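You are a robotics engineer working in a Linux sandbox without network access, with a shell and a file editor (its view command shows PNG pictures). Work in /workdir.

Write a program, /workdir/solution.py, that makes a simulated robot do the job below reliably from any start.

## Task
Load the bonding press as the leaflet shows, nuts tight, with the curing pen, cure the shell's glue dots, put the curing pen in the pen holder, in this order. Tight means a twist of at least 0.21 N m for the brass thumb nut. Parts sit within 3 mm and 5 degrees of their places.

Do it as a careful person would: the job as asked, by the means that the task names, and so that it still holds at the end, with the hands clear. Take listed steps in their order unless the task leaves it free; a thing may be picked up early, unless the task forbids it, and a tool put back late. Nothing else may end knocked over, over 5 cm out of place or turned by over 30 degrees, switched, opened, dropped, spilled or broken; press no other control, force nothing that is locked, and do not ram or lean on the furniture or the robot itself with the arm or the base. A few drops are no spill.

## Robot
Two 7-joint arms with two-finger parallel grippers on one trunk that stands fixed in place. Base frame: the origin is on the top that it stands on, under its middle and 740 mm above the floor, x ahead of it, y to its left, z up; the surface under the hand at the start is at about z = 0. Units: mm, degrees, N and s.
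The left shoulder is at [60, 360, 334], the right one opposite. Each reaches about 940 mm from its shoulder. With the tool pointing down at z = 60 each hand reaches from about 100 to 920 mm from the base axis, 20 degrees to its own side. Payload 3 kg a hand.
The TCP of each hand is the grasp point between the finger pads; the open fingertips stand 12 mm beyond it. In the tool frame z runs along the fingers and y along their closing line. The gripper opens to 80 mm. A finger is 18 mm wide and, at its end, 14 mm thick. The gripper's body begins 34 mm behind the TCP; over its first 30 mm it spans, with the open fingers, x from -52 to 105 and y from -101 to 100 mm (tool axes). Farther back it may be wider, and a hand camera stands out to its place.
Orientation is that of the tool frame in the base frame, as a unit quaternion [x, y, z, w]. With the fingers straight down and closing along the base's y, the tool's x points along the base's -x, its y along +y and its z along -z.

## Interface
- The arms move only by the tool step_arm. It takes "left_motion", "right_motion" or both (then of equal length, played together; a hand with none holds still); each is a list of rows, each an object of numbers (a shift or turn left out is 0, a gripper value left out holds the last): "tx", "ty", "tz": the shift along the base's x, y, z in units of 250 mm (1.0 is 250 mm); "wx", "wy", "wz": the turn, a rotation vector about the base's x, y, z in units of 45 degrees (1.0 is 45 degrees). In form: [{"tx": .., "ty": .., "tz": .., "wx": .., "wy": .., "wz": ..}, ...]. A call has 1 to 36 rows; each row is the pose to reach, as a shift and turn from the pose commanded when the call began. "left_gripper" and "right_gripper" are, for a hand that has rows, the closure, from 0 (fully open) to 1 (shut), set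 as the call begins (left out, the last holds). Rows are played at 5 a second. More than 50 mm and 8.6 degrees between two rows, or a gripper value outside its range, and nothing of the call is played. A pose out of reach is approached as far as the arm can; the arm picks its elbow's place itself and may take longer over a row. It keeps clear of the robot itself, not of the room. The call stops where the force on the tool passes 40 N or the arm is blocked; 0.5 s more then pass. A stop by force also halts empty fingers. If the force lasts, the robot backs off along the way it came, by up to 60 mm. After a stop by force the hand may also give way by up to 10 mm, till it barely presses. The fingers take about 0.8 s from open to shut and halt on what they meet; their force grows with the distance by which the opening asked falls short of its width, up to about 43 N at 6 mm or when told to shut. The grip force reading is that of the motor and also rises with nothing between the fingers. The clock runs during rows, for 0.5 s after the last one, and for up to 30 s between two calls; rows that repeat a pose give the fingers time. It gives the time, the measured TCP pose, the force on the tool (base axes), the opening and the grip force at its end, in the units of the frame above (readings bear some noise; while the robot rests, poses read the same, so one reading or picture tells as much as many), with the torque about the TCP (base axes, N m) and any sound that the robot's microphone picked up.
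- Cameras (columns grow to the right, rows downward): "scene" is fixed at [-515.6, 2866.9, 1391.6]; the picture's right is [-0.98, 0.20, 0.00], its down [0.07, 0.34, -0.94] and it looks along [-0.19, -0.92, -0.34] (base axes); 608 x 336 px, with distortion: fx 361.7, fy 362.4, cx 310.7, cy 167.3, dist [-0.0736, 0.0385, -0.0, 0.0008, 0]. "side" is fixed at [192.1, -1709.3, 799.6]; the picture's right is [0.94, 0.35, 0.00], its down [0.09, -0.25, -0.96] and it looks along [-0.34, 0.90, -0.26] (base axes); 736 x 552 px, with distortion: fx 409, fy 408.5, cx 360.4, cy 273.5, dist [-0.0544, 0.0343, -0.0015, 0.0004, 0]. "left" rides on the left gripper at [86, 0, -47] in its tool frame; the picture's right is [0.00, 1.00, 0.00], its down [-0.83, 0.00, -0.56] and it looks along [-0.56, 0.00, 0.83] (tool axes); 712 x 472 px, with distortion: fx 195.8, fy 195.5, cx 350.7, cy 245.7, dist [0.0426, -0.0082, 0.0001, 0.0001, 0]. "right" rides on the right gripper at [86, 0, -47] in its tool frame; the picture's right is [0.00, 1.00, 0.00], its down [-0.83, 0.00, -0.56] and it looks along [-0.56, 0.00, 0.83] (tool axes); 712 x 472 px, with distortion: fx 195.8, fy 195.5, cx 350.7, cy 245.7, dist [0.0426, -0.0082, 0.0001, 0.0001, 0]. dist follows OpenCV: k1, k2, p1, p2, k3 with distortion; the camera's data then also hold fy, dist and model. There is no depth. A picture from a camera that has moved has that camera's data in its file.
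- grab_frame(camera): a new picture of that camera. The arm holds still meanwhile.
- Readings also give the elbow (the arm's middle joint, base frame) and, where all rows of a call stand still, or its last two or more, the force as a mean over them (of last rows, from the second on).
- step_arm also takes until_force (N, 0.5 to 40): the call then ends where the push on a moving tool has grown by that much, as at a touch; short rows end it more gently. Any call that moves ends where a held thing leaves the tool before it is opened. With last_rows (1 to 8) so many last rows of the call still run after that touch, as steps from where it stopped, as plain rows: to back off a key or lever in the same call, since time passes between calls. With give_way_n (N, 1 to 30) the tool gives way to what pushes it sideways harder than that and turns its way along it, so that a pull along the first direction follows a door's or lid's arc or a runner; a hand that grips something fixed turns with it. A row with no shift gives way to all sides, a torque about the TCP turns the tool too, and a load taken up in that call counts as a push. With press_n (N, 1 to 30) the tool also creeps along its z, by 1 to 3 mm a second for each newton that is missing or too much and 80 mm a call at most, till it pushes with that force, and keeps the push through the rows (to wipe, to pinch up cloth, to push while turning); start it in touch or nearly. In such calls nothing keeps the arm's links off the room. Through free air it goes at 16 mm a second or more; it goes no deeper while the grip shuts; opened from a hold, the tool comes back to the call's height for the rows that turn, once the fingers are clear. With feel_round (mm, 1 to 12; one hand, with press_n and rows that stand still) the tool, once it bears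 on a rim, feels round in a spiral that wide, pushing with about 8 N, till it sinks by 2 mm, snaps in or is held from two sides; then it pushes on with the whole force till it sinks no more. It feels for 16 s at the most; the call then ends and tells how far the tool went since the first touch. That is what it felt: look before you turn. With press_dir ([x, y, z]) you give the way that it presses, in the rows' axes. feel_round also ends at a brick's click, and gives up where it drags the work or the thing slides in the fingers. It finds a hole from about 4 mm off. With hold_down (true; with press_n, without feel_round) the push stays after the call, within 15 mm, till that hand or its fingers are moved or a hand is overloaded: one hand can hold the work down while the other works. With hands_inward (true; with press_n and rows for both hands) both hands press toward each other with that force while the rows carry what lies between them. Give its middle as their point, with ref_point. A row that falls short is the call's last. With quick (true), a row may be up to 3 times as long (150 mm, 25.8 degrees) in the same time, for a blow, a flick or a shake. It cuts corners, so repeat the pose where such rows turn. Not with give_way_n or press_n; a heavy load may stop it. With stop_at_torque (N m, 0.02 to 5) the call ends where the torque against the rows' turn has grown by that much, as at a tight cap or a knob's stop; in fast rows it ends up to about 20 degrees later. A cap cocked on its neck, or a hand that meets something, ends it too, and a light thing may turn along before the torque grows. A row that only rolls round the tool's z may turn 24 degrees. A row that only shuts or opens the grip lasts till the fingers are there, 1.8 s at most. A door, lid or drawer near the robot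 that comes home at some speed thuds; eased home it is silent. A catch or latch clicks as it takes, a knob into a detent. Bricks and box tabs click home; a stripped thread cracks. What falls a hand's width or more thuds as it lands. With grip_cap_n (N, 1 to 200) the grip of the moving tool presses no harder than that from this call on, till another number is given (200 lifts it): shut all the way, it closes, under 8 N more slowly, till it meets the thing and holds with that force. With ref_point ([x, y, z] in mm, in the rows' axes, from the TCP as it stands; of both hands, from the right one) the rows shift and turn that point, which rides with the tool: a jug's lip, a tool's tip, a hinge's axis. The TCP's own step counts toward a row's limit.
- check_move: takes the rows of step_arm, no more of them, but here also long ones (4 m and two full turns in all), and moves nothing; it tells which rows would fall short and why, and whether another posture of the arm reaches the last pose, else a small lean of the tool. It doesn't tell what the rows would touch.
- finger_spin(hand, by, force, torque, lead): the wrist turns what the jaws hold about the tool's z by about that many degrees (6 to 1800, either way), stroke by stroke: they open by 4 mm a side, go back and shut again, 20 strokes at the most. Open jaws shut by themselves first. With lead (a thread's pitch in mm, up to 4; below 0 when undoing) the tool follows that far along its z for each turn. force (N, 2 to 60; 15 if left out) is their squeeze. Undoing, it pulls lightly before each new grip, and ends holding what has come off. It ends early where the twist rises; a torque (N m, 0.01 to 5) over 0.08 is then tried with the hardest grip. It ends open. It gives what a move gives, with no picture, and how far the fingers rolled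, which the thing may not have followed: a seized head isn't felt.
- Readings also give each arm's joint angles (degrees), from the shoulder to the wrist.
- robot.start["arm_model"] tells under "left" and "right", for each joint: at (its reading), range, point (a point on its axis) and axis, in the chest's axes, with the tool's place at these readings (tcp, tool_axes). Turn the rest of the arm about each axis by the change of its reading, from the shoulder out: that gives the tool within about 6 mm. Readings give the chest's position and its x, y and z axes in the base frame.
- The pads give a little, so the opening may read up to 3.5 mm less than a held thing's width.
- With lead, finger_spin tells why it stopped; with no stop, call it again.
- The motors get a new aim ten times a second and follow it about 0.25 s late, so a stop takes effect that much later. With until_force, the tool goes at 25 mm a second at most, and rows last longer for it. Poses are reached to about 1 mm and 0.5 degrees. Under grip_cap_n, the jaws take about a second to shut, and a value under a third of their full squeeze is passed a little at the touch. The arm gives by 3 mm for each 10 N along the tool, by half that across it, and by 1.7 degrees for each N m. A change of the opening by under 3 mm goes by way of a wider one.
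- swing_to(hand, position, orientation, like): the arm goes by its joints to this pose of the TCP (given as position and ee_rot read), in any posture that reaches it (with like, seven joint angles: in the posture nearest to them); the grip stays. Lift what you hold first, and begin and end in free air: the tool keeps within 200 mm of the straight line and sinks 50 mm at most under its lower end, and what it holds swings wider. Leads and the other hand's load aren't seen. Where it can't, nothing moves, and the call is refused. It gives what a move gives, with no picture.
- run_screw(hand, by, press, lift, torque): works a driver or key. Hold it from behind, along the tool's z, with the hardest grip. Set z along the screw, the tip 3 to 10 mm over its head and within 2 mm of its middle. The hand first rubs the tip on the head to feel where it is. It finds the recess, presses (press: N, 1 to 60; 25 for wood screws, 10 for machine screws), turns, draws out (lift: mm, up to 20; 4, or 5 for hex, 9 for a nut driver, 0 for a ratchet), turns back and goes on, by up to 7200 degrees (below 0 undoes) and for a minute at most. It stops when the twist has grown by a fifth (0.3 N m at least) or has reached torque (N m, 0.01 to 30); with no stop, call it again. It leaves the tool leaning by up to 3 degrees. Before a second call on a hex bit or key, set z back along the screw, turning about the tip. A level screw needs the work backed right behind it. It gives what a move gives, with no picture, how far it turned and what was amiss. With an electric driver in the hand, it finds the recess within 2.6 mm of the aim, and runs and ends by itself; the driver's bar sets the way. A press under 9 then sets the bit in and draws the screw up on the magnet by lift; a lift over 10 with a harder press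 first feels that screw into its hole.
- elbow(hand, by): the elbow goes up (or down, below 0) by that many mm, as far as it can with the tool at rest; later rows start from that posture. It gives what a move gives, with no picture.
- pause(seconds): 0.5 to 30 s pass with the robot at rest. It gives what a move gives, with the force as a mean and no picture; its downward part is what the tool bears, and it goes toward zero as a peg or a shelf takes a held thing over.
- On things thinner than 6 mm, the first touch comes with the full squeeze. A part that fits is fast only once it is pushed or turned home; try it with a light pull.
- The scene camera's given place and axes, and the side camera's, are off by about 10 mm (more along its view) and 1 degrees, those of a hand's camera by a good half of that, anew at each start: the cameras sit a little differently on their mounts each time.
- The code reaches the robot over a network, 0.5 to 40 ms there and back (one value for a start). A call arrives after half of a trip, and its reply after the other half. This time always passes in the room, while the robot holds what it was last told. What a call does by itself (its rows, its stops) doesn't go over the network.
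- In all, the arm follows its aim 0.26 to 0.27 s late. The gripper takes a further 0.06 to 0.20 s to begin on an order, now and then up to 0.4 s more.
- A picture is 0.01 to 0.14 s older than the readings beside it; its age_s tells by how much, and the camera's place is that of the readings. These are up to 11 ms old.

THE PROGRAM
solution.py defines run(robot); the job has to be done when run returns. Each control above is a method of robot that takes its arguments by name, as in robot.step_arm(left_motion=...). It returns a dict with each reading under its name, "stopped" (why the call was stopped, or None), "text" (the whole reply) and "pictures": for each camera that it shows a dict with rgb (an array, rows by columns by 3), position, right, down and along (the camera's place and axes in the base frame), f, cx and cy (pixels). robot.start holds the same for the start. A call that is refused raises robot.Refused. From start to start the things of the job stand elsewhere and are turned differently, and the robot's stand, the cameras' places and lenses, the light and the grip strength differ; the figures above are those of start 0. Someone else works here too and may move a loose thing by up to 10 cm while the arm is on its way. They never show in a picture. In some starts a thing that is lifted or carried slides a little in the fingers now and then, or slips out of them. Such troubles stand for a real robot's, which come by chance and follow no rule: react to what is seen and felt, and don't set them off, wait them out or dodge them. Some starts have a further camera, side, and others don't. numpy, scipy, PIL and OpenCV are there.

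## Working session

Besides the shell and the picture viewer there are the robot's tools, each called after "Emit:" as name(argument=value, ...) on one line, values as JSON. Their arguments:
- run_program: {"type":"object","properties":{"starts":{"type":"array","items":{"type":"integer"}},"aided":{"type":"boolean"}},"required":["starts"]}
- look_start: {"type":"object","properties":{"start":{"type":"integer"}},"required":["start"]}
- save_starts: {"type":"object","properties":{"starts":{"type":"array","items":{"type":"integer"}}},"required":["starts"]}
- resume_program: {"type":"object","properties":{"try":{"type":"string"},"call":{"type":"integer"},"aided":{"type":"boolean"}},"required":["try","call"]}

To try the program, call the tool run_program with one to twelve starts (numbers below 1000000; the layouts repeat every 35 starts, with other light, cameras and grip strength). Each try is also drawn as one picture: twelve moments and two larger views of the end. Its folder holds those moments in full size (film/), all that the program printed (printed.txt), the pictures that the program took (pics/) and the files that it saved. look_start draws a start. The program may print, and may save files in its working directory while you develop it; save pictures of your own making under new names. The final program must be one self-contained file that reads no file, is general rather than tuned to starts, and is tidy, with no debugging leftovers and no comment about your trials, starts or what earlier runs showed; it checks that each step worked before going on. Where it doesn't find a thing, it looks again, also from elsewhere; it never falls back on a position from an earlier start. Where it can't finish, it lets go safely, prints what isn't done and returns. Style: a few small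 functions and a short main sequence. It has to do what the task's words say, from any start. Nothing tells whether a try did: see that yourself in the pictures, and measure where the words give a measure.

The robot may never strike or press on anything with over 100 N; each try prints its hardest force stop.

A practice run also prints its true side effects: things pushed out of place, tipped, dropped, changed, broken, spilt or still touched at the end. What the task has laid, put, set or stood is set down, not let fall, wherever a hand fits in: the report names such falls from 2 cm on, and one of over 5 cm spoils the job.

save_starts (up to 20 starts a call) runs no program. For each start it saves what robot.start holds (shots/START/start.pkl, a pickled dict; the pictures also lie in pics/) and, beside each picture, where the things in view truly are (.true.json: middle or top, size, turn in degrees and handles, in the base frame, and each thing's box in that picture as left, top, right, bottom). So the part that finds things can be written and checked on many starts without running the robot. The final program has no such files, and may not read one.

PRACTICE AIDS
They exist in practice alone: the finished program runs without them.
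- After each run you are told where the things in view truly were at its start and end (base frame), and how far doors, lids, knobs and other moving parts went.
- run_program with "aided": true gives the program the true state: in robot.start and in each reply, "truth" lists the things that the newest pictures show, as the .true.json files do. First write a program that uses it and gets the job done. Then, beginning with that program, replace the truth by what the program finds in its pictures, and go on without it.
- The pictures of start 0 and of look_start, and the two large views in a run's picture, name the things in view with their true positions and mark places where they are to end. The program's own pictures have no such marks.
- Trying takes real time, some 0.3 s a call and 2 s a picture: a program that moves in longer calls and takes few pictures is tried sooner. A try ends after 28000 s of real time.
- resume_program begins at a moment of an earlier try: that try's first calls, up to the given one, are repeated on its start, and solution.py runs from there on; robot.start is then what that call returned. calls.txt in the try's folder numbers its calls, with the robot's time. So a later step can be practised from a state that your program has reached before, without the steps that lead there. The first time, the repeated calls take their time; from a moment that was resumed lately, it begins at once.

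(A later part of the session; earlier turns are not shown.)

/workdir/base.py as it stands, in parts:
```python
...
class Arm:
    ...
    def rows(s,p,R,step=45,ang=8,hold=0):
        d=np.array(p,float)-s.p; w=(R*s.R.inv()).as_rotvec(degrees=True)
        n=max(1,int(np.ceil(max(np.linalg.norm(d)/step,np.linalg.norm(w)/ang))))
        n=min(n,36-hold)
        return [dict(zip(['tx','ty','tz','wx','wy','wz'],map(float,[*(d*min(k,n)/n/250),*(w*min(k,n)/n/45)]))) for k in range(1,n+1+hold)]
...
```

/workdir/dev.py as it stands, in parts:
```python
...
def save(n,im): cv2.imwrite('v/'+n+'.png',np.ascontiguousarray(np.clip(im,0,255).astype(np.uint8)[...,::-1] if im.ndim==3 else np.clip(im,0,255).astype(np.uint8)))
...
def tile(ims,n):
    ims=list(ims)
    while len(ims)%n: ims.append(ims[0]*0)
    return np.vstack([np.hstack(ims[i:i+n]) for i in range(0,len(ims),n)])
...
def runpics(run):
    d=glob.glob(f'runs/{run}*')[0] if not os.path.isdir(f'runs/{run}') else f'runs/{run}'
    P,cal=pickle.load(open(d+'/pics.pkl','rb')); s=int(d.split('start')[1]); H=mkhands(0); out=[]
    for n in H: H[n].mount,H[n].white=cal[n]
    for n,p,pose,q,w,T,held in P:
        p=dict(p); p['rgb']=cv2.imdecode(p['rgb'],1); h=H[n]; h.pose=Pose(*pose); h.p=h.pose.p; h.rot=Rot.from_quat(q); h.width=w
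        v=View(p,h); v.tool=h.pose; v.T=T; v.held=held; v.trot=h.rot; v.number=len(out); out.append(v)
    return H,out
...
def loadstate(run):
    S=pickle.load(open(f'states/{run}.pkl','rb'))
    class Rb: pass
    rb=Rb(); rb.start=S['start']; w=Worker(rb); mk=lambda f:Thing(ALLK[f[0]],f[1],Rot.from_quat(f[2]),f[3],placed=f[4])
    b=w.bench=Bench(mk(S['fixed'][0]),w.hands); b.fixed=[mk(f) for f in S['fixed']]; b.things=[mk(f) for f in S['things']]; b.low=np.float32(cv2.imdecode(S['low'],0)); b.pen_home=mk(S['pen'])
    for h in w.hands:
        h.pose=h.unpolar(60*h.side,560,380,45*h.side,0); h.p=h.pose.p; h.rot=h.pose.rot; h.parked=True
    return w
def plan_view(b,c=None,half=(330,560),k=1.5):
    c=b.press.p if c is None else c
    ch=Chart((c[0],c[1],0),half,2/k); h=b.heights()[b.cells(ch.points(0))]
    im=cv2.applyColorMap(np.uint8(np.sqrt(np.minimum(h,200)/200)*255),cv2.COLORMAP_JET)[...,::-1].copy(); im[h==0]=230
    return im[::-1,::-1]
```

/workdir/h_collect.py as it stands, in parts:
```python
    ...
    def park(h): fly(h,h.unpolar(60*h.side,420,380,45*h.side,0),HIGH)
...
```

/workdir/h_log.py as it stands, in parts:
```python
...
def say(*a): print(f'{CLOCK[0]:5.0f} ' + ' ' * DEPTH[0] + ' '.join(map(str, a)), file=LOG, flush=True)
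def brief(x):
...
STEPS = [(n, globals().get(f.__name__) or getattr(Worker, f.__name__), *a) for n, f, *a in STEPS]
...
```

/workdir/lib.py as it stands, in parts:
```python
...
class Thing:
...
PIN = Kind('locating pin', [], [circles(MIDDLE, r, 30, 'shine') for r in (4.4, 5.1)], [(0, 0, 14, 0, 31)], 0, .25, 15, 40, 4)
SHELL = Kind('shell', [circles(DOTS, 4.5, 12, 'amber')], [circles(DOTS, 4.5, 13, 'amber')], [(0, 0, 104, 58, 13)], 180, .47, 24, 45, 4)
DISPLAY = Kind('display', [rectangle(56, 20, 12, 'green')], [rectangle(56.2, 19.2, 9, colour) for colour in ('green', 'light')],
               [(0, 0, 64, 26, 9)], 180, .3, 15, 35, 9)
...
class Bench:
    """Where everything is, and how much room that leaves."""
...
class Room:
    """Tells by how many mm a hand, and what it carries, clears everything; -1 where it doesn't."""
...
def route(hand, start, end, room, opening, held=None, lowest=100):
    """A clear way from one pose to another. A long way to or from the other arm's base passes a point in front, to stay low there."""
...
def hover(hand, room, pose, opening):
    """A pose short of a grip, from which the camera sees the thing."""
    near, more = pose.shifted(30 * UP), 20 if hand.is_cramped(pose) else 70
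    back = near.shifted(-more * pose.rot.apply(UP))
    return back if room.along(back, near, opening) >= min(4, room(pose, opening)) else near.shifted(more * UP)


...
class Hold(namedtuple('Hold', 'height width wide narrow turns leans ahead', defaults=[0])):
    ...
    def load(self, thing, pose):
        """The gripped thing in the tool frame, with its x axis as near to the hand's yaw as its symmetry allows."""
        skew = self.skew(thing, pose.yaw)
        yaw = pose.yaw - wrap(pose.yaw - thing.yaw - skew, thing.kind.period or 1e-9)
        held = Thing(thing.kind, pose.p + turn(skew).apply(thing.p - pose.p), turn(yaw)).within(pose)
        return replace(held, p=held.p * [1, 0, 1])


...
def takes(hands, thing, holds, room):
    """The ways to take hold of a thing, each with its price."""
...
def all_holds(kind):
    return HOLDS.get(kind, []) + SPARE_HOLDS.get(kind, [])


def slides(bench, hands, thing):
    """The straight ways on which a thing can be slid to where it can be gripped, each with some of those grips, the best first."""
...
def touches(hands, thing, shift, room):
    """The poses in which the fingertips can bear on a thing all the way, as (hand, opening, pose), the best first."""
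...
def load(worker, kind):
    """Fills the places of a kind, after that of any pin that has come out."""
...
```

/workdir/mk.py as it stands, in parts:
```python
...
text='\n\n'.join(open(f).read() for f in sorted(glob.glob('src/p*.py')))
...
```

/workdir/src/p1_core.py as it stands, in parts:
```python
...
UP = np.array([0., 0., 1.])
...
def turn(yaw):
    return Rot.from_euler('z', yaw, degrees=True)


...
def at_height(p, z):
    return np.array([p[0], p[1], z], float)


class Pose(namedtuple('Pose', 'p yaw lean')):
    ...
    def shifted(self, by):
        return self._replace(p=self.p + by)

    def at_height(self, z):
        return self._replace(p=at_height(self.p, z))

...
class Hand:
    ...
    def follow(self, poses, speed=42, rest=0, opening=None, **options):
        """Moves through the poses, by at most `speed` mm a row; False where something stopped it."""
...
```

```bash
cd /workdir; sed -n '/^class Bench/,$p' src/p3_things.py
```

```text
class Bench:
    """Where everything is, and how much room that leaves."""

    def __init__(self, press, hands):
        self.press, self.pen_home = press, None
        self.fixed = [press, Thing(TRUNK, np.zeros(3), turn(0)), Thing(WALL, press.p, turn(0))]
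        self.fixed += [Thing(ARM_BASE, at_height(hand.base, 0), turn(0)) for hand in hands]
        self.things = []
        self.grid = Chart(press.p + [70, 0, 0], (560, 1000), 2)
        self.top = Chart(press.p + [46, 0, 0], (372, 670), 2)
        self.low = np.zeros((len(self.grid.x), len(self.grid.y)), np.float32)

    def placed(self, kind):
        return [thing for thing in self.things if thing.kind is kind and thing.placed]

    def loose(self, kind):
        return [thing for thing in self.things if thing.kind.upright is kind and (kind is PEN or not thing.placed)]

    def seats(self, kind):
        """The empty places that are meant for a kind."""
        seats = [self.pen_home] if kind is PEN else [Thing(kind, self.press.point(p), self.press.rot) for p in SEATS[kind]]
        return [replace(seat, placed=True) for seat in seats if all(gap(seat.p, thing.p) > 10 for thing in self.placed(kind))]

    def lacks(self, kind):
        return sum(not thing.placed for thing in self.loose(kind)) < len(self.seats(kind))

    def levels(self):
        """Charts of the surfaces on the press that something may have fallen on."""
        return [Chart(at_height(self.press.p, z), (110, 110), 2) for z in (DECK, SHELL_RIM, GLASS_TOP, NUT_SEAT)]

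    def cells(self, points):
        return tuple(((points[..., k] - axis[0]) / self.grid.cell + .5).clip(0, len(axis) - 1).astype(int)
                     for k, axis in enumerate((self.grid.x, self.grid.y)))

    def on_top(self, p):
        return self.top.x[0] + 60 < p[0] < self.top.x[-1] - 60 and self.top.y[0] + 60 < p[1] < self.top.y[-1] - 60

    def fill(self, heights, points, z):
        cv2.fillConvexPoly(heights, cv2.convexHull(np.int32(np.stack(self.cells(points)[::-1], -1))), float(z))

    def heights(self, without=()):
        """The height of what stands on each cell of the grid."""
        blocks = [thing.point(block_corners(*solid)) for thing in self.fixed + self.things if thing not in without
                  for solid in thing.kind.solids]
        heights = np.zeros_like(self.low)
        for block in sorted(blocks, key=lambda block: block[:, 2].max()):
            self.fill(heights, block, block[:, 2].max())
        return np.maximum(heights, self.low)

    def unknown_part(self, view, heights, level):
        """The view without what is known to stand above a level."""
        height, width = view.open.shape
        rays = view.rays(np.stack(np.meshgrid(np.arange(1.5, width, 4), np.arange(1.5, height, 4)), -1))
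        rays /= -np.minimum(rays[..., 2:], -.05)
        levels = [*np.arange(level + 1.5, 130, 6), *np.arange(130, view.eye[2] - 30, 25)]
        known = np.any([heights[self.cells(view.eye + rays * (view.eye[2] - z))] > z for z in levels], 0)
        return view.without(cv2.dilate(cv2.resize(np.uint8(known), (width, height)), np.ones((5, 5))) > 0)

    def search(self, kind, views, chart, count=1, share=1., yaws=None):
        """The things of a kind that show on a chart, outside what is known, with that share of the real thing's contrast."""
        heights = self.heights()
        floor = heights[self.cells(chart.points(0))] - chart.level
        free = (floor > -1) & (floor < (17 if kind is GLASS else 1))
        if chart.level:
            free = cv2.erode(np.uint8(free), np.ones((7, 7))) > 0
        if not free.any() or not views:
            return []
        if kind.upright is PIN:  # they have no colour, so that parts of other things could pass for them
            low = 20 * (kind is LYING_PIN and free.size < 5000)  # close up, blotting out a low thing would cut into a pin beside it
            views = [self.unknown_part(view, heights * (heights > low), chart.level) for view in views]
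        if not kind.marks:  # a standing pin has a bright top and, except on the dark press, a dark foot
            top, foot = chart.spots(views, 31., 1, 7.5), cv2.dilate(chart.spots(views, 0., -1, 15), np.ones((3, 3)))
            scores = top / 4 if chart.level else np.sqrt(top.clip(0, 1) * foot.clip(0, .8))
            yaws = 0 * scores
        else:
            scores, yaws = chart.match(views, kind.marks, np.arange(0, kind.period or 1, 6) if yaws is None else yaws)
        peaks = chart.peaks(np.where(free, scores, -9), yaws, count + 2)
        things = [replace(measure(kind, p, yaw, views), mark=score) for score, p, yaw in peaks if score > kind.faint]
        things = distinct(sorted(things, key=lambda thing: -thing.mark * max(thing.score, 0)), 13)
        return [thing for thing in things if thing.score > share * kind.sure
                and (kind is not LYING_PIN or heights[self.cells(thing.p)] < chart.level + 1)][:count]

    def spot(self, kind, views, charts, count, share):
        """What looks like a thing of a kind, upright or fallen, the likeliest first."""
        found = [thing for shape, chart in product([kind, *FALLEN.get(kind, [])], charts)
                 for thing in self.search(shape, views, chart, count, share)]
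        return distinct(sorted(found, key=merit, reverse=True), 20)

    def dark_patches(self, kind, views, chart):
        """Places on the bench where something unknown casts a shadow, as guesses at a thing of a kind."""
        heights = self.heights()
        scores = chart.spots([self.unknown_part(view, heights, 0) for view in views], 3., -1, 22)
        free = cv2.erode(np.uint8(heights[self.cells(chart.points(0))] == 0), np.ones((5, 5))) > 0
        return [Thing(kind, p, turn(0)) for score, p, _ in chart.peaks(scores * free, scores, 2) if score > .6 and self.on_top(p)]

    def note_racks(self, views, chart):
        """Marks the blue rack and the glass's rest as obstacles."""
        points = chart.points(0)
        blue = (chart.draw(views, 6., 'blue') > .4) & (points[..., 0] < self.top.x[-1] - 30)
        blue = cv2.morphologyEx(np.uint8(blue), cv2.MORPH_CLOSE, np.ones((11, 11)))
        count, labels = cv2.connectedComponents(cv2.dilate(blue, np.ones((3, 3))))
        for label in range(1, count):
            self.fill(self.low, points[labels == label], 14)

    def take_stock(self, views):
        """Finds the furniture first, so that what is printed on it isn't taken for a part. Tells whether all is there."""
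        back = Chart(self.press.p + [290, 0, 0], (130, 670), 2)
        for kind in LEAFLET, CARD:
            self.fixed += self.search(kind, views, back, yaws=np.arange(-117, -62, 3))
        for pen in self.search(PEN, views, self.top):
            self.pen_home = measure(PEN, pen.p + 6 * UP, 0, views)
            self.things.append(replace(self.pen_home, placed=True))
            self.fixed.append(Thing(HOLDER, at_height(self.pen_home.p, 0), turn(0)))
        self.note_racks(views, self.top)
        for kind in PLATE, SHELL, DISPLAY, NUT, GLASS, PIN:
            self.things += self.search(kind, views, self.top, len(SEATS[kind]))
        return not any(map(self.lacks, SEATS)) and {LEAFLET, CARD, HOLDER} <= {thing.kind for thing in self.fixed}
```

```bash
cd /workdir; grep -n "ARM_BASE =\|TRUNK =\|^DISPLAY =\|^PIN =\|^NUT =\|^SHELL =\|^GLASS =\|^PLATE =" -A3 src/p3_things.py | cut -c1-220 | head -50; python -u - <<E
from dev import *
H,V=runpics('054_start124')
print(len(V))
ims=[]
for k in (57,58,61,62):
    v=V[k]; print(k,v.hand.name,v.tool.p,round(v.tool.yaw),round(v.tool.lean),[ (t['centre'],t['yaw'],t['size']) for t in v.T if 'green display' in t['name']])
    ims.append(v.rgb)
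save('a',tile(ims,2))
E
```

```text
96:PIN = Kind('locating pin', [], [circles(MIDDLE, r, 30, 'shine') for r in (4.4, 5.1)], [(0, 0, 14, 0, 31)], 0, .25, 15, 40, 4)
97:SHELL = Kind('shell', [circles(DOTS, 4.5, 12, 'amber')], [circles(DOTS, 4.5, 13, 'amber')], [(0, 0, 104, 58, 13)], 180, .47, 24, 45, 4)
98:DISPLAY = Kind('display', [rectangle(56, 20, 12, 'green')], [rectangle(56.2, 19.2, 9, colour) for colour in ('green', 'light')],
99-               [(0, 0, 64, 26, 9)], 180, .3, 15, 35, 9)
100:GLASS = Kind('glass', [rectangle(104, 58, 12, 'teal')], [rectangle(104, 58, 4, 'teal', FAR), rectangle(104, 58, 0, 'teal', NEAR)],
101-             [(0, 0, 104, 58, 4)], 180, .25, 11, 35)
102-EYELET = [circles(MIDDLE, 9.5, 0, 'brass'), circles(MIDDLE, 7, 0, 'brass', sign=-1)]  # the ring over a glue dot
103:PLATE = Kind('pressure plate', [circles(DOTS, 10, 18, 'brass'), rectangle(188, 60, 12, 'dark')],
104-             [circles(DOTS, 9.5, PLATE_TOP, 'brass'), circles(DOTS, 7, PLATE_TOP, 'brass', sign=-1)],
105-             [(0, 0, 188, 60, 18), (0, 0, 32, 0, 45)], 180, .22, 33, 50)
106:NUT = Kind('thumb nut', [circles(MIDDLE, 14, 12, 'brass')],
107-           [circles(MIDDLE, 14, 14, 'brass', FAR), circles(MIDDLE, 4.2, 14, 'brass', NEAR, -1)], [(0, 0, 28, 0, 14)], 0, .4, 8, 35, 3)
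108-PEN = Kind('curing pen', [circles(MIDDLE, 10, 110, 'purple')],
109-           [circles(MIDDLE, 8.5, 119.5, 'purple', FAR)] + [circles(MIDDLE, 9, z, 'purple', SIDE) for z in (60, 70, 105, 115)],
--
142:ARM_BASE = Kind('arm base', [], [], [(0, 0, 140, 0, 430), (0, 0, 168, 0, 2), (-60, 0, 186, 196, 25), (-70, 0, 170, 140, 140)])
143:TRUNK = Kind('trunk', [], [], [(0, 0, 104, 0, 330), (0, 0, 124, 0, 2), (-96, 0, 110, 0, 900)])
144-WALL = Kind('wall', [], [], [(470, 0, 100, 1900, 45), (560, 0, 140, 1900, 900)])  # from the press
145-SEATS = {PIN: [(*hole, DECK - 10) for hole in HOLES], SHELL: [(0, 0, DECK)], DISPLAY: [(0, 0, SHELL_FLOOR)],
146-         GLASS: [(0, 0, SHELL_RIM)], PLATE: [(0, 0, GLASS_TOP)], NUT: [(*stud, STUD_START) for stud in STUDS]}
103
57 right [ 53.  177.9 111.2] -227 -20 [([36.0, 197.0, 5.0], -9.0, [64.0, 26.0, 9.0])]
58 left [117.8 119.5 191.1] -44 25 [([93.0, 273.0, 5.0], 0.0, [64.0, 26.0, 9.0])]
61 left [143.2 245.4  56.6] -29 46 [([93.0, 273.0, 5.0], 0.0, [64.0, 26.0, 9.0])]
62 left [128.  227.2  55.7] -54 45 [([93.0, 273.0, 5.0], 0.0, [64.0, 26.0, 9.0])]
```

View /workdir/v/a.png

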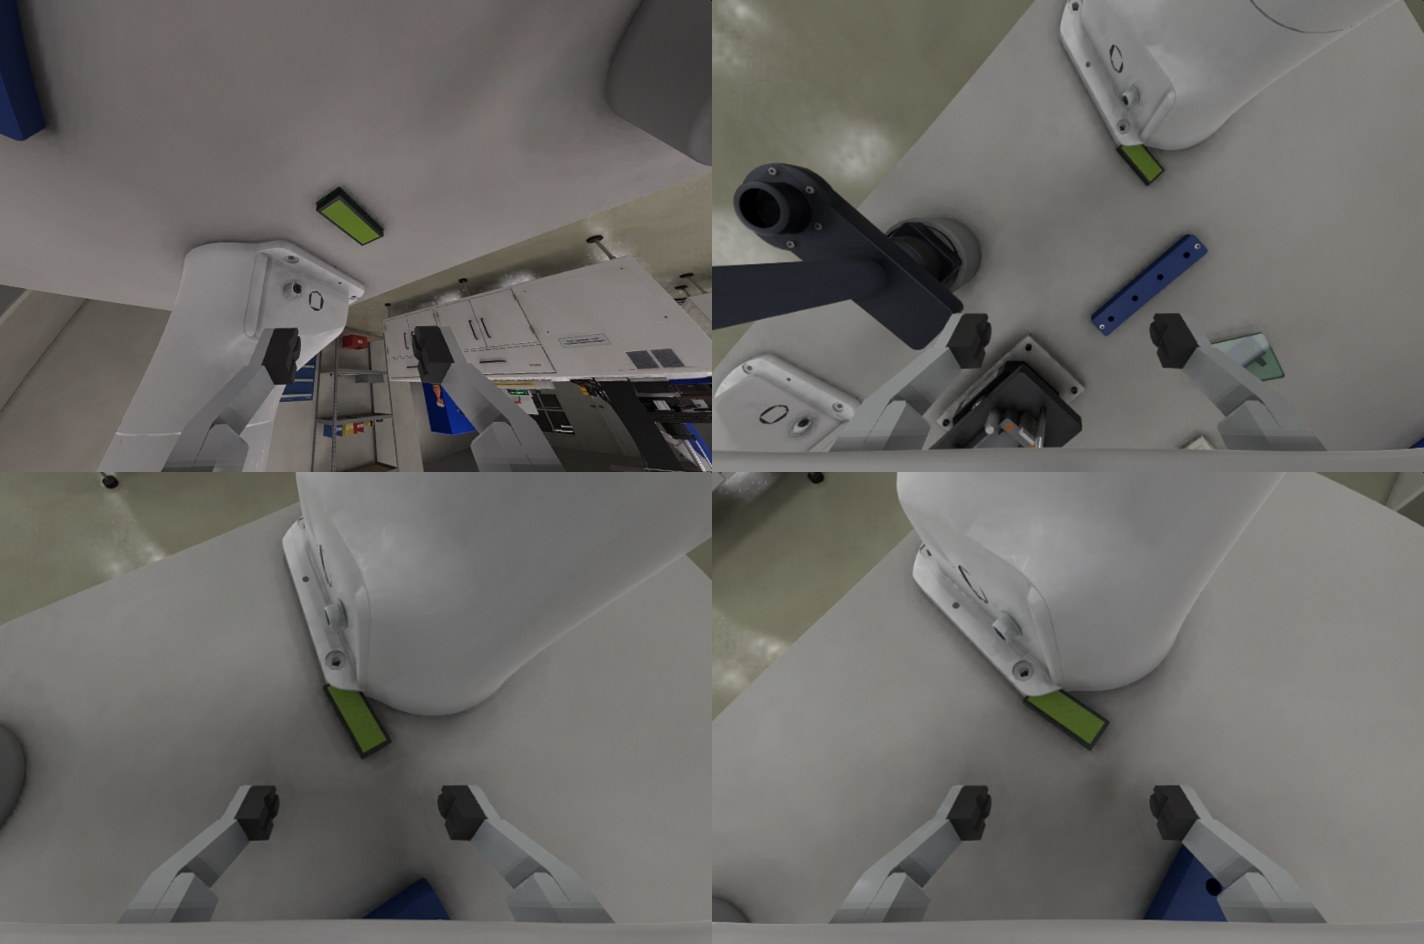

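```bash
cd /workdir; cat h_dry.py; cat todo; cat t_sl.py; cat mk.py; awk '$2>=724 && $2<=1010' runs/054_start124/calls.txt | awk '{print $4}' | sort | uniq -c; ls states | tr '\n' ' '; head -40 runs/054_start124/prof.txt | cut -c1-150
```

```text
# ---- dry planning after the survey
def state(w):
    b = w.bench; f = lambda t: (t.kind.name, t.p, t.rot.as_quat(), t.score, t.placed)
    return dict(fixed=[f(t) for t in b.fixed], things=[f(t) for t in b.things], low=cv2.imencode('.png', np.uint8(b.low))[1], pen=f(b.pen_home), model=w.robot.start['arm_model'], chest=w.robot.start['chest position'], start={k: v for k, v in w.robot.start.items() if k != 'pictures'})
CHECKS = []
def dry(w):
    pickle.dump(state(w), open('state.pkl', 'wb')); prepare(w); plan_all(w)
NOTES = []
def prepare(w):
    for h in w.hands:
        if not h.parked: w.park(h)
    nop = lambda *a, **k: True
    Hand.follow = Hand.step = Hand.settle = Hand.look = Worker.fly = Worker.recheck = nop
    def allows(w, hand, poses):
        poses = poses if len(poses) <= 36 else [poses[int(k)] for k in np.linspace(0, len(poses) - 1, 36)]
        try: text = w.robot.check_move(**{hand.name + '_motion': hand.rows(poses)})['text']
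        except w.robot.Refused as e: text = 'REFUSED ' + str(e)
        ok = 'every row is in reach' in text
        CHECKS.append((hand.name, hand.joints, [tuple(p) for p in poses], text))
        return ok
    Worker.allows = allows
    def take(w, g): w.bench.things.remove(g.thing); g.hand.held = g.hold.load(g.thing, g.take); g.hand.grip = g
    def set_down(w, h, goal): w.bench.things.append(goal); h.held = None
    def find_again(w, t, shift=0): t.p = at_height(t.p + shift / .7, 0); t.rot = turn(t.yaw)
    Worker.take, Worker.set_down, Worker.find_again = take, set_down, find_again
    _bo = Worker.bring_out
    def bo(w, t):
        if NOTES[-2:] == ['no:' + t.kind.name.split()[-1]] * 2: raise GiveUp('x')
        p = t.p; r = _bo(w, t); NOTES.append(('no:' if not r else 'slide:' if t in w.bench.things else 'out:') + t.kind.name.split()[-1] + (str(round(gap(p, t.p))) if r and t in w.bench.things else '')); return r
    Worker.bring_out = bo
def plan_all(w):
    b = w.bench; notes = NOTES; notes.clear(); CHECKS.clear(); t0 = time.process_time()
    for t in b.things:
        ts = [x for P in PICS for x in P[5] if x['name'] == TN[t.kind.name]]
        if ts:
            x = min(ts, key=lambda x: gap(x['centre'], t.p))
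            if gap(x['centre'], t.p) > 3 or (x['tilt'] > 45) != bool(t.kind.then): notes.append(f"WRONG {brief(t)} {x['centre']} t{x['tilt']}")
            elif t.kind.then: notes.append('lying')
    for kind in PIN, SHELL, DISPLAY, GLASS, PLATE, NUT:
        while seats := b.seats(kind):
            try:
                g = w.pick_for(seats); w.set_down(g.hand, g.goal)
                m = Room(b, [g.goal])(g.take, g.hold.wide)
                if m < 2: notes.append(f'tight:{kind.name.split()[-1]}')
            except (GiveUp, Trouble, AttributeError) as e:
                if b.loose(kind):
                    t = min(b.loose(kind), key=lambda thing: (thing.kind is kind, gap(thing.p, b.press.p))); b.things.remove(t); notes.append('FAIL ' + brief(t))
                else: notes.append('MISSING ' + kind.name)
                b.things.append(seats[0])
    for nut in b.placed(NUT):
        if not w.choose(nut, [nut], HOLDS[NUT]): notes.append('FAIL turn')
    for dot in DOTS:
        if not w.views_of(b.press.point([*dot, SHELL_RIM]), 125, (0,), STRAIGHT_DOWN): notes.append('FAIL dot view')
    spots = [Thing(PEN, b.press.point([*dot, NUT_SEAT + 10]), turn(0)) for dot in DOTS]
    spots.sort(key=lambda spot: -abs(spot.p[1]) + spot.p[0])
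    try:
        h = w.pick_for(spots[:1]).hand
        for s in spots + b.seats(PEN):
            if not w.aim(h, s): notes.append('FAIL pen aim')
    except GiveUp: notes.append('FAIL pen')
    for h in w.hands: h.held = None
    print(getattr(w, 'tag', ''), *notes, len(CHECKS), f'{time.process_time() - t0:.0f}s', flush=True); say(*notes)
    pickle.dump(CHECKS, open(f"checks{getattr(w, 'tag', '')}.pkl", 'wb'))
STEPS[1:] = [('dry', dry)]
#!/bin/bash
rm -rf /workdir/states/lock*; python -c "import json,sys; json.dump(list(map(int,sys.argv[1:])),open('/workdir/states/todo.json','w'))" "$@"; python mk.py h_log.py h_dry.py h_multi.py
from dev import *
w=loadstate(11); b=w.bench
b.things=[t for t in b.things if t.kind in (PLATE,NUT,PEN)]
pl=[t for t in b.things if t.kind is PLATE][0]; room=Room(b,[pl])
t0=time.time(); S=slides(b,w.hands,pl); print(time.time()-t0,len(S))
for shift,ways in S[:40]:
    T=list(islice(touches(w.hands,pl,shift,room),200))
    from collections import Counter
    c=Counter((h.name[0],int(round(pl.rot.inv().apply(p.p+12*p.rot.apply(UP)-pl.p)[0]/37))) for h,o,p in T)
    print(shift[:2].round(),round(float(ways[0][0])),ways[0][1].name,round(ways[0][3].lean),dict(c))
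import sys,glob
# mk.py [harness]  -> lib.py (all parts) and solution.py (parts + harness)
text='\n\n'.join(open(f).read() for f in sorted(glob.glob('src/p*.py')))
open('lib.py','w').write(text)
for h in sys.argv[1:]: text+='\n\n'+open(h).read()
open('solution.py','w').write(text)
    183 check_move
      4 grab_frame
      7 step_arm
      1 swing_to
0.pkl 1.pkl 10.pkl 11.pkl 12.pkl 13.pkl 14.pkl 15.pkl 16.pkl 17.pkl 18.pkl 19.pkl 2.pkl 20.pkl 21.pkl 22.pkl 23.pkl 24.pkl 25.pkl 26.pkl 27.pkl 28.pkl 29.pkl 3.pkl 30.pkl 31.pkl 32.pkl 33.pkl 34.pkl 4.pkl 5.pkl 6.pkl 7.pkl 8.pkl 9.pkl todo.json          326725600 function calls (322253137 primitive calls) in 5835.593 seconds

   Ordered by: cumulative time
   List reduced from 737 to 45 due to restriction <45>

   ncalls  tottime  percall  cumtime  percall filename:lineno(function)
        1    0.000    0.000 5839.847 5839.847 solution.py:1810(run)
        4    0.000    0.000 5835.736 1458.934 solution.py:1800(retry)
    764/6    0.031    0.000 5835.736  972.623 solution.py:1847(g)
        5    0.000    0.000 5674.664 1134.933 solution.py:1668(load)
        8    0.001    0.000 5611.713  701.464 solution.py:1611(pick_for)
       12    0.006    0.000 5166.895  430.575 solution.py:1584(bring_out)
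       10    0.028    0.003 4796.440  479.644 solution.py:1571(slide_out)
      497    0.239    0.000 3520.373    7.083 solution.py:1516(slide)
    14209 2538.058    0.179 2538.058    0.179 {built-in method select.select}
      497  114.657    0.231 2425.527    4.880 solution.py:1110(touches)
  3553269 1600.650    0.000 2211.584    0.001 solution.py:901(__call__)
    17879    0.568    0.000 2139.955    0.120 solution.py:1370(way_in)
     1580    0.157    0.000 2139.352    1.354 solution.py:1190(allows)
6137/5303    0.016    0.000 1061.589    0.200 {built-in method builtins.any}
     2308    0.010    0.000 1061.556    0.460 solution.py:1578(<genexpr>)
      328    0.004    0.000  537.456    1.639 solution.py:169(call)
      304    0.009    0.000  522.741    1.720 solution.py:175(step)
      244    0.047    0.000  506.262    2.075 solution.py:180(follow)
 10193151  317.577    0.000  419.022    0.000 solution.py:66(rot)
  3626577   29.059    0.000  370.998    0.000 solution.py:776(cells)
       12    0.008    0.001  370.414   30.868 solution.py:1560(move_aside)
 10879731  196.031    0.000  341.939    0.000 solution.py:777(<genexpr>)
      107    0.051    0.000  341.614    3.193 solution.py:1243(view_of)
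    49543    2.782    0.000  329.490    0.007 solution.py:1047(takes)
       11    0.000    0.000  328.905   29.900 solution.py:1344(find_again)
       11    0.001    0.000  328.894   29.899 solution.py:1334(find_near)
       34    0.033    0.001  310.740    9.139 solution.py:1255(views_of)
  1616201   40.196    0.000  301.719    0.000 solution.py:128(slack)
   492644    1.663    0.000  301.574    0.001 solution.py:1043(has_reach)
3000192/1522260    4.148    0.000  300.587    0.000 {built-in method builtins.min}
  1970576    8.772    0.000  297.846    0.000 solution.py:1044(<genexpr>)
```

```bash
cd /workdir; cat h_multi.py; cat h_probe.py | head -40; cat > t_19.py <<'E'
from dev import *
w=loadstate(19); b=w.bench
b.things=[t for t in b.things if t.kind not in (PIN,SHELL)]
d=[t for t in b.things if t.kind is DISPLAY][0]; d.p=np.array([92.8,273.2,0]); d.rot=turn(0); room=Room(b,[d])
print(len(list(takes(w.hands,d,all_holds(DISPLAY),room))))
t0=time.time(); S=slides(b,w.hands,d); print(time.time()-t0,len(S))
for shift,ways in S[:40:4]:
    t0=time.time()
    T=list(islice(touches(w.hands,d,shift,room),200))
    c=Counter((h.name[0],o,p.lean) for h,o,p in T)
    print(shift[:2].round(),round(float(ways[0][0])),ways[0][1].name,round(ways[0][3].lean),dict(c),round(time.time()-t0,1))
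save('a',plan_view(b,d.p,(200,200),4))
E
python -u t_19.py
```

```text
import json
def multi(w):
    prepare(w); K = {k.name: k for k in globals().values() if isinstance(k, Kind)}
    mk = lambda f: Thing(K[f[0]], f[1], Rot.from_quat(f[2]), f[3], placed=f[4])
    import os
    for s in json.load(open('/workdir/states/todo.json')):
        try: os.mkdir(f'/workdir/states/lock{s}')
        except FileExistsError: continue
        S = pickle.load(open(f'/workdir/states/{s}.pkl', 'rb')); say('LAYOUT', s)
        b = w.bench = Bench(mk(S['fixed'][0]), w.hands); b.fixed = [mk(f) for f in S['fixed']]; b.things = [mk(f) for f in S['things']]
        b.low = np.float32(cv2.imdecode(S['low'], 0)); b.pen_home = mk(S['pen']); w.tag = s; w.awkward = []
        plan_all(w)
def up(w):
    for h in w.hands: h.follow([h.pose.at_height(380)])
STEPS[:] = [('up', up), ('multi', multi)]

def nut_yaw(h, nut):
    h.look(); ts = [t for t in TRUTH if t['name'] == 'brass thumb nut' and gap(t['centre'], nut.p) < 9]
    return (ts[0]['yaw'], ts[0]['foot_top_z']) if ts else None
def twists(w, nut, Ts, sign=-1, per=3, n=10):
    g = w.choose(nut, [nut], HOLDS[NUT]); h = g.hand
    pose = g.take.at_height(NUT_SEAT + 15.5)
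    w.fly(h, pose.shifted(40 * UP), g.hold.wide); say('PROBE start', h.name, nut_yaw(h, nut))
    w.close_on(h, pose, g.hold)
    for T in Ts:
        h.set_opening(38); h.follow([pose], rest=1); h.settle(pose); h.set_opening(0); h.step([{}] * 2)
        y0 = h.pose.yaw; t0 = h.reply[h.name + '_torque'][2]; c0 = CLOCK[0]
        h.step(h.rows([h.pose._replace(yaw=y0 + sign * per * k) for k in range(1, n + 1)]), stop_at_torque=T)
        say('PROBE T', T * -sign, 'per', per, 'rolled', round(wrap(h.pose.yaw - y0), 1), 'stop' if h.stopped else 'none', 't0', t0, 't1', h.reply[h.name + '_torque'][2], 'grip', h.reply[h.name + '_finger_force'], 'w', h.width, 'dt', round(CLOCK[0] - c0, 1), nut_yaw(h, nut))
    w.let_go(h, 40)
def tighten_nuts(worker):
    start_nuts(worker)
    first, second = worker.bench.placed(NUT)
    for nut in second, first:
        for _ in range(3):
            if nut.p[2] < NUT_SEAT + 1 or turn_nut(worker, nut, (nut.p[2] - NUT_SEAT - .3) / PITCH * 360):
                break
    for nut in first, second:
        turn_nut(worker, nut, 600)
    twists(worker, second, (.1, .1, .15, .15, .2, .2, .25, .25, .3, .3, .35, .4, .5))
    twists(worker, first, (.1, .1, .15, .15, .2, .2, .25, .25, .3, .3, .35, .4, .5), per=1.5, n=20)
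    twists(worker, second, (.25, .3, .35, .4, .5), per=7, n=6)
    twists(worker, second, (.1, .15, .2, .25, .3, .4), sign=1)
    twists(worker, second, (.1, .15, .2, .25, .3, .3, .3, .3))
STEPS = [(n, tighten_nuts if 'tighten' in n else f, *a) for n, f, *a in STEPS]
0
6.048918008804321 48
[  41. -155.] 7 right 0 {('r', 40, -20): 3, ('r', 80, -20): 2, ('r', 80, 30): 1, ('r', 80, 20): 1} 1.5
[ 71. -71.] 27 right 20 {('r', 40, 45): 4, ('r', 80, 45): 4, ('r', 40, -20): 3, ('r', 80, 30): 2, ('r', 80, -20): 7, ('r', 40, 30): 1, ('l', 80, 55): 1, ('r', 80, 20): 1} 1.4
[ 61. -35.] 36 right 30 {('r', 40, 45): 4, ('r', 80, 45): 4, ('l', 80, 55): 2, ('r', 40, -20): 3, ('r', 80, 30): 2, ('r', 80, -20): 8, ('r', 40, 30): 1, ('r', 80, 20): 1} 1.4
[ 49. -49.] 38 right 30 {('r', 40, 45): 4, ('l', 40, 55): 1, ('r', 80, 45): 4, ('l', 80, 55): 4, ('r', 40, -20): 3, ('r', 80, 30): 2, ('r', 80, -20): 6, ('r', 40, 30): 1, ('r', 80, 20): 1} 1.4
[  -0. -190.] 16 right 10 {('r', 80, 30): 1, ('r', 40, 30): 1} 1.5
[70.  0.] 46 right 30 {('r', 40, 45): 5, ('r', 80, 45): 5, ('l', 80, 55): 2, ('r', 80, 30): 3, ('r', 40, -20): 6, ('r', 80, -20): 10, ('r', 40, 30): 1, ('r', 80, 20): 2} 1.4
[ -65. -113.] 41 right 10 {('r', 40, 45): 1, ('r', 80, 45): 1, ('r', 80, 55): 2, ('r', 40, 55): 2, ('r', 0, 55): 2, ('l', 40, 55): 1} 1.5
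[ -49. -184.] 38 right 20 {('r', 40, 45): 2, ('r', 0, 55): 2} 1.5
[-18. -68.] 68 right -10 {('l', 0, 55): 4, ('r', 40, 45): 4, ('l', 40, 55): 10, ('r', 40, 55): 6, ('r', 80, 45): 4, ('r', 0, 55): 4, ('l', 80, 55): 6, ('r', 80, 55): 4, ('r', 40, -20): 6, ('r', 80, 30): 2, ('r', 80, -20): 8, ('r', 40, 30): 2, ('r', 80, 20): 1} 1.4
[-50. -87.] 69 right -20 {('l', 0, 55): 2, ('r', 40, 45): 1, ('l', 40, 55): 7, ('r', 40, 55): 4, ('r', 80, 45): 3, ('l', 80, 55): 3, ('r', 80, 55): 4, ('r', 80, -20): 2, ('r', 0, 55): 2} 1.4
```

```bash
cd /workdir; cat > h_p19.py <<'E'
def probe(w):
    for h in w.hands: h.follow([h.pose.at_height(380)])
    for h in w.hands: w.park(h)
    K = {k.name: k for k in globals().values() if isinstance(k, Kind)}
    mk = lambda f: Thing(K[f[0]], f[1], Rot.from_quat(f[2]), f[3], placed=f[4])
    S = pickle.load(open('/workdir/states/19.pkl', 'rb'))
    b = w.bench = Bench(mk(S['fixed'][0]), w.hands); b.fixed += [mk(f) for f in S['fixed'][5:]]; b.things = [mk(f) for f in S['things']]
    b.low = np.float32(cv2.imdecode(S['low'], 0)); b.pen_home = mk(S['pen'])
    b.things = [t for t in b.things if t.kind not in (PIN, SHELL)]
    d = [t for t in b.things if t.kind is DISPLAY][0]; d.p = np.array([92.8, 273.2, 0]); d.rot = turn(0); room = Room(b, [d])
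    T = list(touches(w.hands, d, np.array([1., -1, 0]), room)); say(len(T), [h.base for h in w.hands])
    out = []
    for hand, opening, pose in T[::max(1, len(T) // 110)]:
        there = route(hand, hand.pose, hover(hand, room, pose, opening), room, opening)
        if not there: say(hand.name, opening, brief(pose), 'no route'); continue
        poses = there + [pose.shifted(30 * UP), pose]
        poses = poses if len(poses) <= 36 else [poses[int(k)] for k in np.linspace(0, len(poses) - 1, 36)]
        try: text = w.robot.check_move(**{hand.name + '_motion': hand.rows(poses)})['text']
        except w.robot.Refused as e: text = 'REFUSED ' + str(e)
        say(hand.name, opening, brief(pose), len(poses), '|', text.replace('\n', ' '))
STEPS[:] = [('probe', probe)]
E
python mk.py h_log.py h_p19.py
```

```text
(no output)
```

Emit:
run_program(starts=[124], aided=true)

```text
start 124: the program ran to its end; ended at 35 s after 166 calls; force stops 0; side effects: none; picture: runs/055_start124/film.png
truly, at the start (base frame, mm): locating pin middle [552.0, 130.0, 16.0], turned 111.0 degrees; grey cover shell middle [348.0, -130.0, 7.0], turned 102.0 degrees; cover glass middle [386.0, 183.0, 16.0], turned -112.0 degrees; black pressure plate middle [252.0, -413.0, 23.0], turned -92.0 degrees; brass thumb nut middle [406.0, -323.0, 7.0], turned 173.0 degrees; curing pen middle [340.0, -470.0, 67.0], turned -90.0 degrees; pen holder top [340.0, -470.0, 6.0], turned -90.0 degrees; leaflet middle [559.0, -137.0, 133.0], turned -91.0 degrees
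truly, at the end (base frame, mm): locating pin middle [552.0, 130.0, 16.0], turned 111.0 degrees; grey cover shell middle [348.0, -130.0, 7.0], turned 102.0 degrees; cover glass middle [386.0, 183.0, 16.0], turned -112.0 degrees; black pressure plate middle [252.0, -413.0, 23.0], turned -92.0 degrees; brass thumb nut middle [406.0, -323.0, 7.0], turned 173.0 degrees; curing pen middle [340.0, -470.0, 67.0], turned -90.0 degrees; pen holder top [340.0, -470.0, 6.0], turned -90.0 degrees
```

```bash
cd /workdir; python mk.py; head -4 runs/055_start124/log.txt | cut -c1-900; echo; cut -c6-60 runs/055_start124/log.txt | wc -l; grep -c "every row is in reach" runs/055_start124/log.txt;  grep -c "no route" runs/055_start124/log.txt
```

```text
   16 78 [array([ 60. , 360. , 333.9]), array([  60. , -360. ,  333.9])]
   16 left 0 (119.1,269.2,23.3 y-60 l55) 35 | left hand would fall short: row 34, 35 (row 34: the arm would meet the robot's body; short by 6.0 mm and 0.0 degrees; no clear posture reaches the last pose from here; it does with the tool turned by [6.0, 11.0, 9.0] degrees about the base axes)
   16 left 0 (119.6,269.5,23.3 y-52 l55) 35 | left hand would fall short: row 34, 35 (row 34: the arm would meet the robot's body; short by 7.0 mm and 0.0 degrees; no clear posture reaches the last pose from here; it does with the tool turned by [5.0, 11.0, 9.0] degrees about the base axes)
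   16 right 40 (143.3,267.6,23.8 y-98 l45) 36 | right hand would fall short: row 34, 35, 36 (row 34: the arm would meet the other arm; short by 7.0 mm and 1.0 degrees; no clear posture reaches the last pose from here)

159
0
2
```

```bash
cd /workdir; sed 's/hand would fall short: //; s/the arm would meet//; s/no clear posture reaches the last pose from here//; s/ degrees about the base axes//; s/it does with the tool turned by//; s/ degrees//' runs/055_start124/log.txt | cut -c6-150 | head -80
```

```text
 78 [array([ 60. , 360. , 333.9]), array([  60. , -360. ,  333.9])]
 left 0 (119.1,269.2,23.3 y-60 l55) 35 | left row 34, 35 (row 34:  the robot's body; short by 6.0 mm and 0.0; ;  [6.0, 11.0, 9.0])
 left 0 (119.6,269.5,23.3 y-52 l55) 35 | left row 34, 35 (row 34:  the robot's body; short by 7.0 mm and 0.0; ;  [5.0, 11.0, 9.0])
 right 40 (143.3,267.6,23.8 y-98 l45) 36 | right row 34, 35, 36 (row 34:  the other arm; short by 7.0 mm and 1.0; )
 right 40 (115.4,246.2,23.8 y-8 l45) 36 | right row 36 (row 36:  the robot's body; short by 69.0 mm and 0.0; )
 right 40 (111.9,246.6,23.8 y-15 l45) 36 | right row 36 (row 36:  the robot's body; short by 60.0 mm and 0.0; )
 left 40 (144.2,272.1,23.3 y-82 l55) 35 | left row 34, 35 (row 34:  the robot's body; short by 23.0 mm and 0.0; ;  [-2.0, 17.0, 24.0])
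 left 40 (144.1,275.7,23.3 y-75 l55) 35 | left row 34, 35 (row 34:  the robot's body; short by 19.0 mm and 0.0; ;  [-4.0, 17.0, 24.0])
 left 40 (143.5,279.2,23.3 y-68 l55) 34 | left row 33, 34 (row 33:  the robot's body; short by 15.0 mm and 0.0; ;  [14.0, 6.0, 0.0])
 left 40 (142.5,282.7,23.3 y-60 l55) 33 | left row 32, 33 (row 32:  the robot's body; short by 13.0 mm and 0.0; ;  [6.0, 11.0, 9.0])
 left 40 (95.8,255.7,23.3 y-60 l55) 36 | left row 36 (row 36:  the robot's body; short by 17.0 mm and 0.0; ;  [6.0, 11.0, 9.0])
 left 40 (98.2,253.1,23.3 y-52 l55) 36 | left row 36 (row 36:  the robot's body; short by 18.0 mm and 0.0; ;  [5.0, 11.0, 9.0])
 left 40 (101.0,250.8,23.3 y-45 l55) 36 | left row 35, 36 (row 35:  the robot's body; short by 16.0 mm and 0.0; ;  [3.0, 12.0, 9.0])
 left 40 (104.1,248.9,23.3 y-38 l55) 35 | left row 34, 35 (row 34:  the robot's body; short by 20.0 mm and 0.0; ;  [3.0, 24.0, 17.0])
 left 40 (107.3,247.5,23.3 y-30 l55) 35 | left row 34, 35 (row 34:  the robot's body; short by 25.0 mm and 0.0; ;  [15.0, -9.0, -24.0])
 left 0 (118.6,268.9,23.3 y-68 l55) 36 | left row 35, 36 (row 35:  the robot's body; short by 13.0 mm and 0.0; ;  [7.0, 10.0, 9.0])
 right 40 (143.0,265.0,23.3 y-98 l55) 36 | right row 34, 35, 36 (row 34:  the other arm; short by 4.0 mm and 0.0; )
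 right 40 (143.8,268.5,23.3 y-90 l55) 36 | right row 35, 36 (row 35: joint 6 at its end (1 is at the shoulder); short by 149.0 mm and 0.0; )
 left 0 (120.1,269.9,23.3 y-45 l55) 34 | left row 33, 34 (row 33:  the robot's body; short by 13.0 mm and 0.0; ;  [3.0, 12.0, 9.0])
 right 80 (112.8,226.3,23.8 y-8 l45) 36 | right row 36 (row 36:  the robot's body; short by 40.0 mm and 0.0; )
 right 40 (114.3,245.9,23.3 y-15 l55) 36 | right row 36 (row 36:  the robot's body; short by 47.0 mm and 0.0; )
 right 80 (106.7,227.3,23.8 y-15 l45) 36 | right row 36 (row 36:  the robot's body; short by 37.0 mm and 0.0; ;  [21.0, -6.0, -21.0])
 right 0 (121.5,273.2,23.3 y0 l55) 36 | right row 36 (row 36:  the robot's body; short by 83.0 mm and 0.0; )
 left 80 (164.0,274.7,23.3 y-82 l55) 34 | left row 33, 34 (row 33:  the robot's body; short by 17.0 mm and 0.0; ;  [-2.0, 17.0, 24.0])
 left 80 (163.8,268.5,23.3 y-90 l55) 35 | left row 34, 35 (row 34:  the robot's body; short by 17.0 mm and 0.0; ;  [0.0, 17.0, 24.0])
 right 40 (108.4,247.4,23.8 y-22 l45) 36 | right row 36 (row 36:  the robot's body; short by 51.0 mm and 0.0; )
 right 40 (144.2,272.1,23.3 y-82 l55) 36 | right row 34, 35, 36 (row 34: joint 1, 2 at its end (1 is at the shoulder); short by 30.0 mm and 10.0;
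 right 80 (163.7,277.2,23.8 y-82 l45) 36 | right row 31, 34, 35, 36 (row 31: joint 5 at its end (1 is at the shoulder); short by 36.0 mm and 32.0
 right 80 (118.9,226.2,23.8 y0 l45) 36 | right row 36 (row 36:  the robot's body; short by 44.0 mm and 0.0; )
 left 80 (78.4,245.7,23.3 y-60 l55) 36 | left row 36 (row 36:  the robot's body; short by 20.0 mm and 0.0; ;  [6.0, 11.0, 9.0])
 left 80 (82.4,240.9,23.3 y-52 l55) 36 | left row 36 (row 36:  the robot's body; short by 20.0 mm and 0.0; ;  [5.0, 11.0, 9.0])
 left 80 (86.9,236.7,23.3 y-45 l55) 36 | left row 36 (row 36:  the robot's body; short by 21.0 mm and 0.0; another posture of the arm reaches the
 right 80 (163.8,271.1,23.8 y-90 l45) 36 | right row 36 (row 36:  the robot's body; short by 35.0 mm and 0.0; ;  [0.0, 21.0, 21.0])
 left 80 (91.9,233.1,23.3 y-38 l55) 36 | left row 36 (row 36:  the robot's body; short by 21.0 mm and 0.0; ;  [9.0, 12.0, 0.0])
 right 40 (110.8,246.5,23.3 y-22 l55) 36 | right row 36 (row 36:  the robot's body; short by 39.0 mm and 0.0; )
 left 80 (97.3,230.2,23.3 y-30 l55) 36 | left row 35, 36 (row 35:  the robot's body; short by 18.0 mm and 0.0; ;  [21.0, 12.0, -17.0])
 left 80 (103.1,228.0,23.3 y-22 l55) 35 | left row 34, 35 (row 34:  the robot's body; short by 19.0 mm and 0.0; ;  [19.0, 15.0, -17.0])
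 right 80 (163.8,275.0,23.9 y-90 l30) 36 | right row 36 (row 36:  the robot's body; short by 58.0 mm and 0.0; )
 right 80 (115.3,226.0,23.3 y-8 l55) 36 | right row 36 (row 36:  the robot's body; short by 30.0 mm and 0.0; ;  [15.0, 19.0, -17.0])
 right 40 (99.5,252.0,23.4 y150 l-20) 36 | right row 34, 35, 36 (row 34:  the robot's body; short by 10.0 mm and 1.0; )
 right 80 (163.8,268.5,23.3 y-90 l55) 36 | right row 31, 34, 35, 36 (row 31: joint 5 at its end (1 is at the shoulder); short by 7.0 mm and 2.0; 
 right 40 (143.0,281.0,23.4 y98 l-20) 36 | right row 36 (row 36:  the robot's body; short by 99.0 mm and 0.0; )
 right 80 (109.1,226.6,23.3 y-15 l55) 36 | right row 36 (row 36:  the robot's body; short by 27.0 mm and 0.0; ;  [17.0, 17.0, -17.0])
 right 80 (102.9,228.3,23.9 y-15 l30) 36 | right row 36 (row 36:  the robot's body; short by 64.0 mm and 0.0; )
 right 40 (143.8,271.1,23.8 y-90 l45) 36 | right row 34, 35, 36 (row 34: joint 1 at its end (1 is at the shoulder); short by 3.0 mm and 0.0; )
 right 80 (100.8,229.0,23.8 y-22 l45) 36 | right row 36 (row 36:  the robot's body; short by 34.0 mm and 0.0; ;  [20.0, -8.0, -21.0])
 right 80 (163.2,281.1,23.9 y-82 l30) 36 | right row 36 (row 36:  the robot's body; short by 55.0 mm and 0.0; )
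 right 80 (89.5,234.7,23.4 y150 l-20) 36 | right row 36 (row 36:  the robot's body; short by 86.0 mm and 0.0; )
 right 80 (84.7,238.6,23.4 y142 l-20) 36 | right row 36 (row 36:  the robot's body; short by 82.0 mm and 0.0; )
 right 40 (121.5,246.2,23.3 y0 l55) 36 | right row 36 (row 36:  the robot's body; short by 64.0 mm and 0.0; )
 right 80 (162.8,283.7,23.4 y98 l-20) 36 | right row 36 (row 36:  the robot's body; short by 85.0 mm and 0.0; )
 right 40 (117.9,245.8,23.3 y-8 l55) 36 | right row 36 (row 36:  the robot's body; short by 55.0 mm and 0.0; )
 right 80 (161.1,289.6,23.4 y105 l-20) 36 | right row 36 (row 36:  the robot's body; short by 80.0 mm and 0.0; )
 right 80 (164.0,274.7,23.3 y-82 l55) 36 | right row 34, 35, 36 (row 34: joint 1, 2 at its end (1 is at the shoulder); short by 25.0 mm and 9.0; 
 right 80 (80.5,243.0,23.4 y135 l-20) 36 | right row 36 (row 36:  the robot's body; short by 75.0 mm and 0.0; )
 right 80 (158.6,295.2,23.4 y112 l-20) 36 | right row 36 (row 36:  the robot's body; short by 76.0 mm and 0.0; )
 right 80 (97.2,230.5,23.9 y-22 l30) 36 | right row 36 (row 36:  the robot's body; short by 61.0 mm and 0.0; )
 right 80 (103.1,228.0,23.3 y-22 l55) 36 | right row 36 (row 36:  the robot's body; short by 24.0 mm and 0.0; ;  [6.0, 14.0, 0.0])
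 right 40 (143.8,271.5,23.9 y-98 l30) 36 | right row 34, 35, 36 (row 34:  the other arm; short by 34.0 mm and 9.0; )
 left 80 (163.4,280.9,23.3 y-75 l55) 33 | left row 32, 33 (row 32:  the robot's body; short by 16.0 mm and 0.0; another posture of the arm reache
 right 40 (108.1,247.6,23.9 y-15 l30) 36 | right row 36 (row 36:  the other arm; short by 94.0 mm and 0.0; )
 right 80 (121.5,226.2,23.3 y0 l55) 36 | right row 36 (row 36:  the robot's body; short by 35.0 mm and 0.0; ;  [17.0, 0.0, -24.0])
 right 40 (96.9,254.4,23.4 y142 l-20) 36 | right row 36 (row 36:  the robot's body; short by 95.0 mm and 0.0; )
 right 40 (141.8,284.4,23.4 y105 l-20) 36 | right row 36 (row 36:  the robot's body; short by 89.0 mm and 0.0; )
 right 40 (143.8,277.6,23.4 y90 l-20) 36 | right row 34, 35, 36 (row 34:  the robot's body; short by 7.0 mm and 0.0; )
 right 80 (163.8,277.6,23.4 y90 l-20) 36 | right row 36 (row 36:  the robot's body; short by 91.0 mm and 0.0; )
 right 80 (155.3,300.5,23.4 y120 l-20) 36 | right row 36 (row 36:  the robot's body; short by 76.0 mm and 0.0; )
 right 0 (121.4,272.6,23.3 y-8 l55) 36 | right row 36 (row 36:  the robot's body; short by 71.0 mm and 0.0; )
 right 80 (163.8,277.6,23.4 y-90 l20) 36 | right row 36 (row 36:  the robot's body; short by 91.0 mm and 0.0; )
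 right 0 (121.3,272.0,23.3 y-15 l55) 36 | right row 36 (row 36:  the robot's body; short by 58.0 mm and 0.0; )
 right 80 (162.8,283.7,23.4 y-82 l20) 36 | right row 35, 36 (row 35:  the other arm; short by 187.0 mm and 14.0; )
 left 40 (141.1,285.9,23.3 y-52 l55) 33 | left row 32, 33 (row 32:  the robot's body; short by 10.0 mm and 0.0; ;  [5.0, 11.0, 9.0])
 right 40 (118.9,246.2,23.8 y0 l45) 36 | right row 36 (row 36:  the robot's body; short by 81.0 mm and 0.0; )
 right 0 (118.0,268.7,23.3 y-75 l55) 36 | right row 35, 36 (row 35: joint 6, 7 at its end (1 is at the shoulder); short by 63.0 mm and 1.0; ;  [2
 left 80 (75.2,250.9,23.3 y-68 l55) no route
 right 40 (102.4,249.9,23.4 y158 l-20) 36 | right row 34, 35, 36 (row 34:  the robot's body; short by 10.0 mm and 1.0; )
 right 80 (94.8,231.4,23.4 y158 l-20) 36 | right row 36 (row 36:  the robot's body; short by 94.0 mm and 0.0; )
 right 80 (76.9,248.0,23.4 y128 l-20) 36 | right row 36 (row 36:  the other arm; short by 74.0 mm and 0.0; )
 right 80 (94.8,231.4,23.4 y-22 l20) 36 | right row 34, 35, 36 (row 34:  the other arm; short by 7.0 mm and 1.0; )
 78 [array([ 60. , 360. , 333.9]), array([  60. , -360. ,  333.9])]
```

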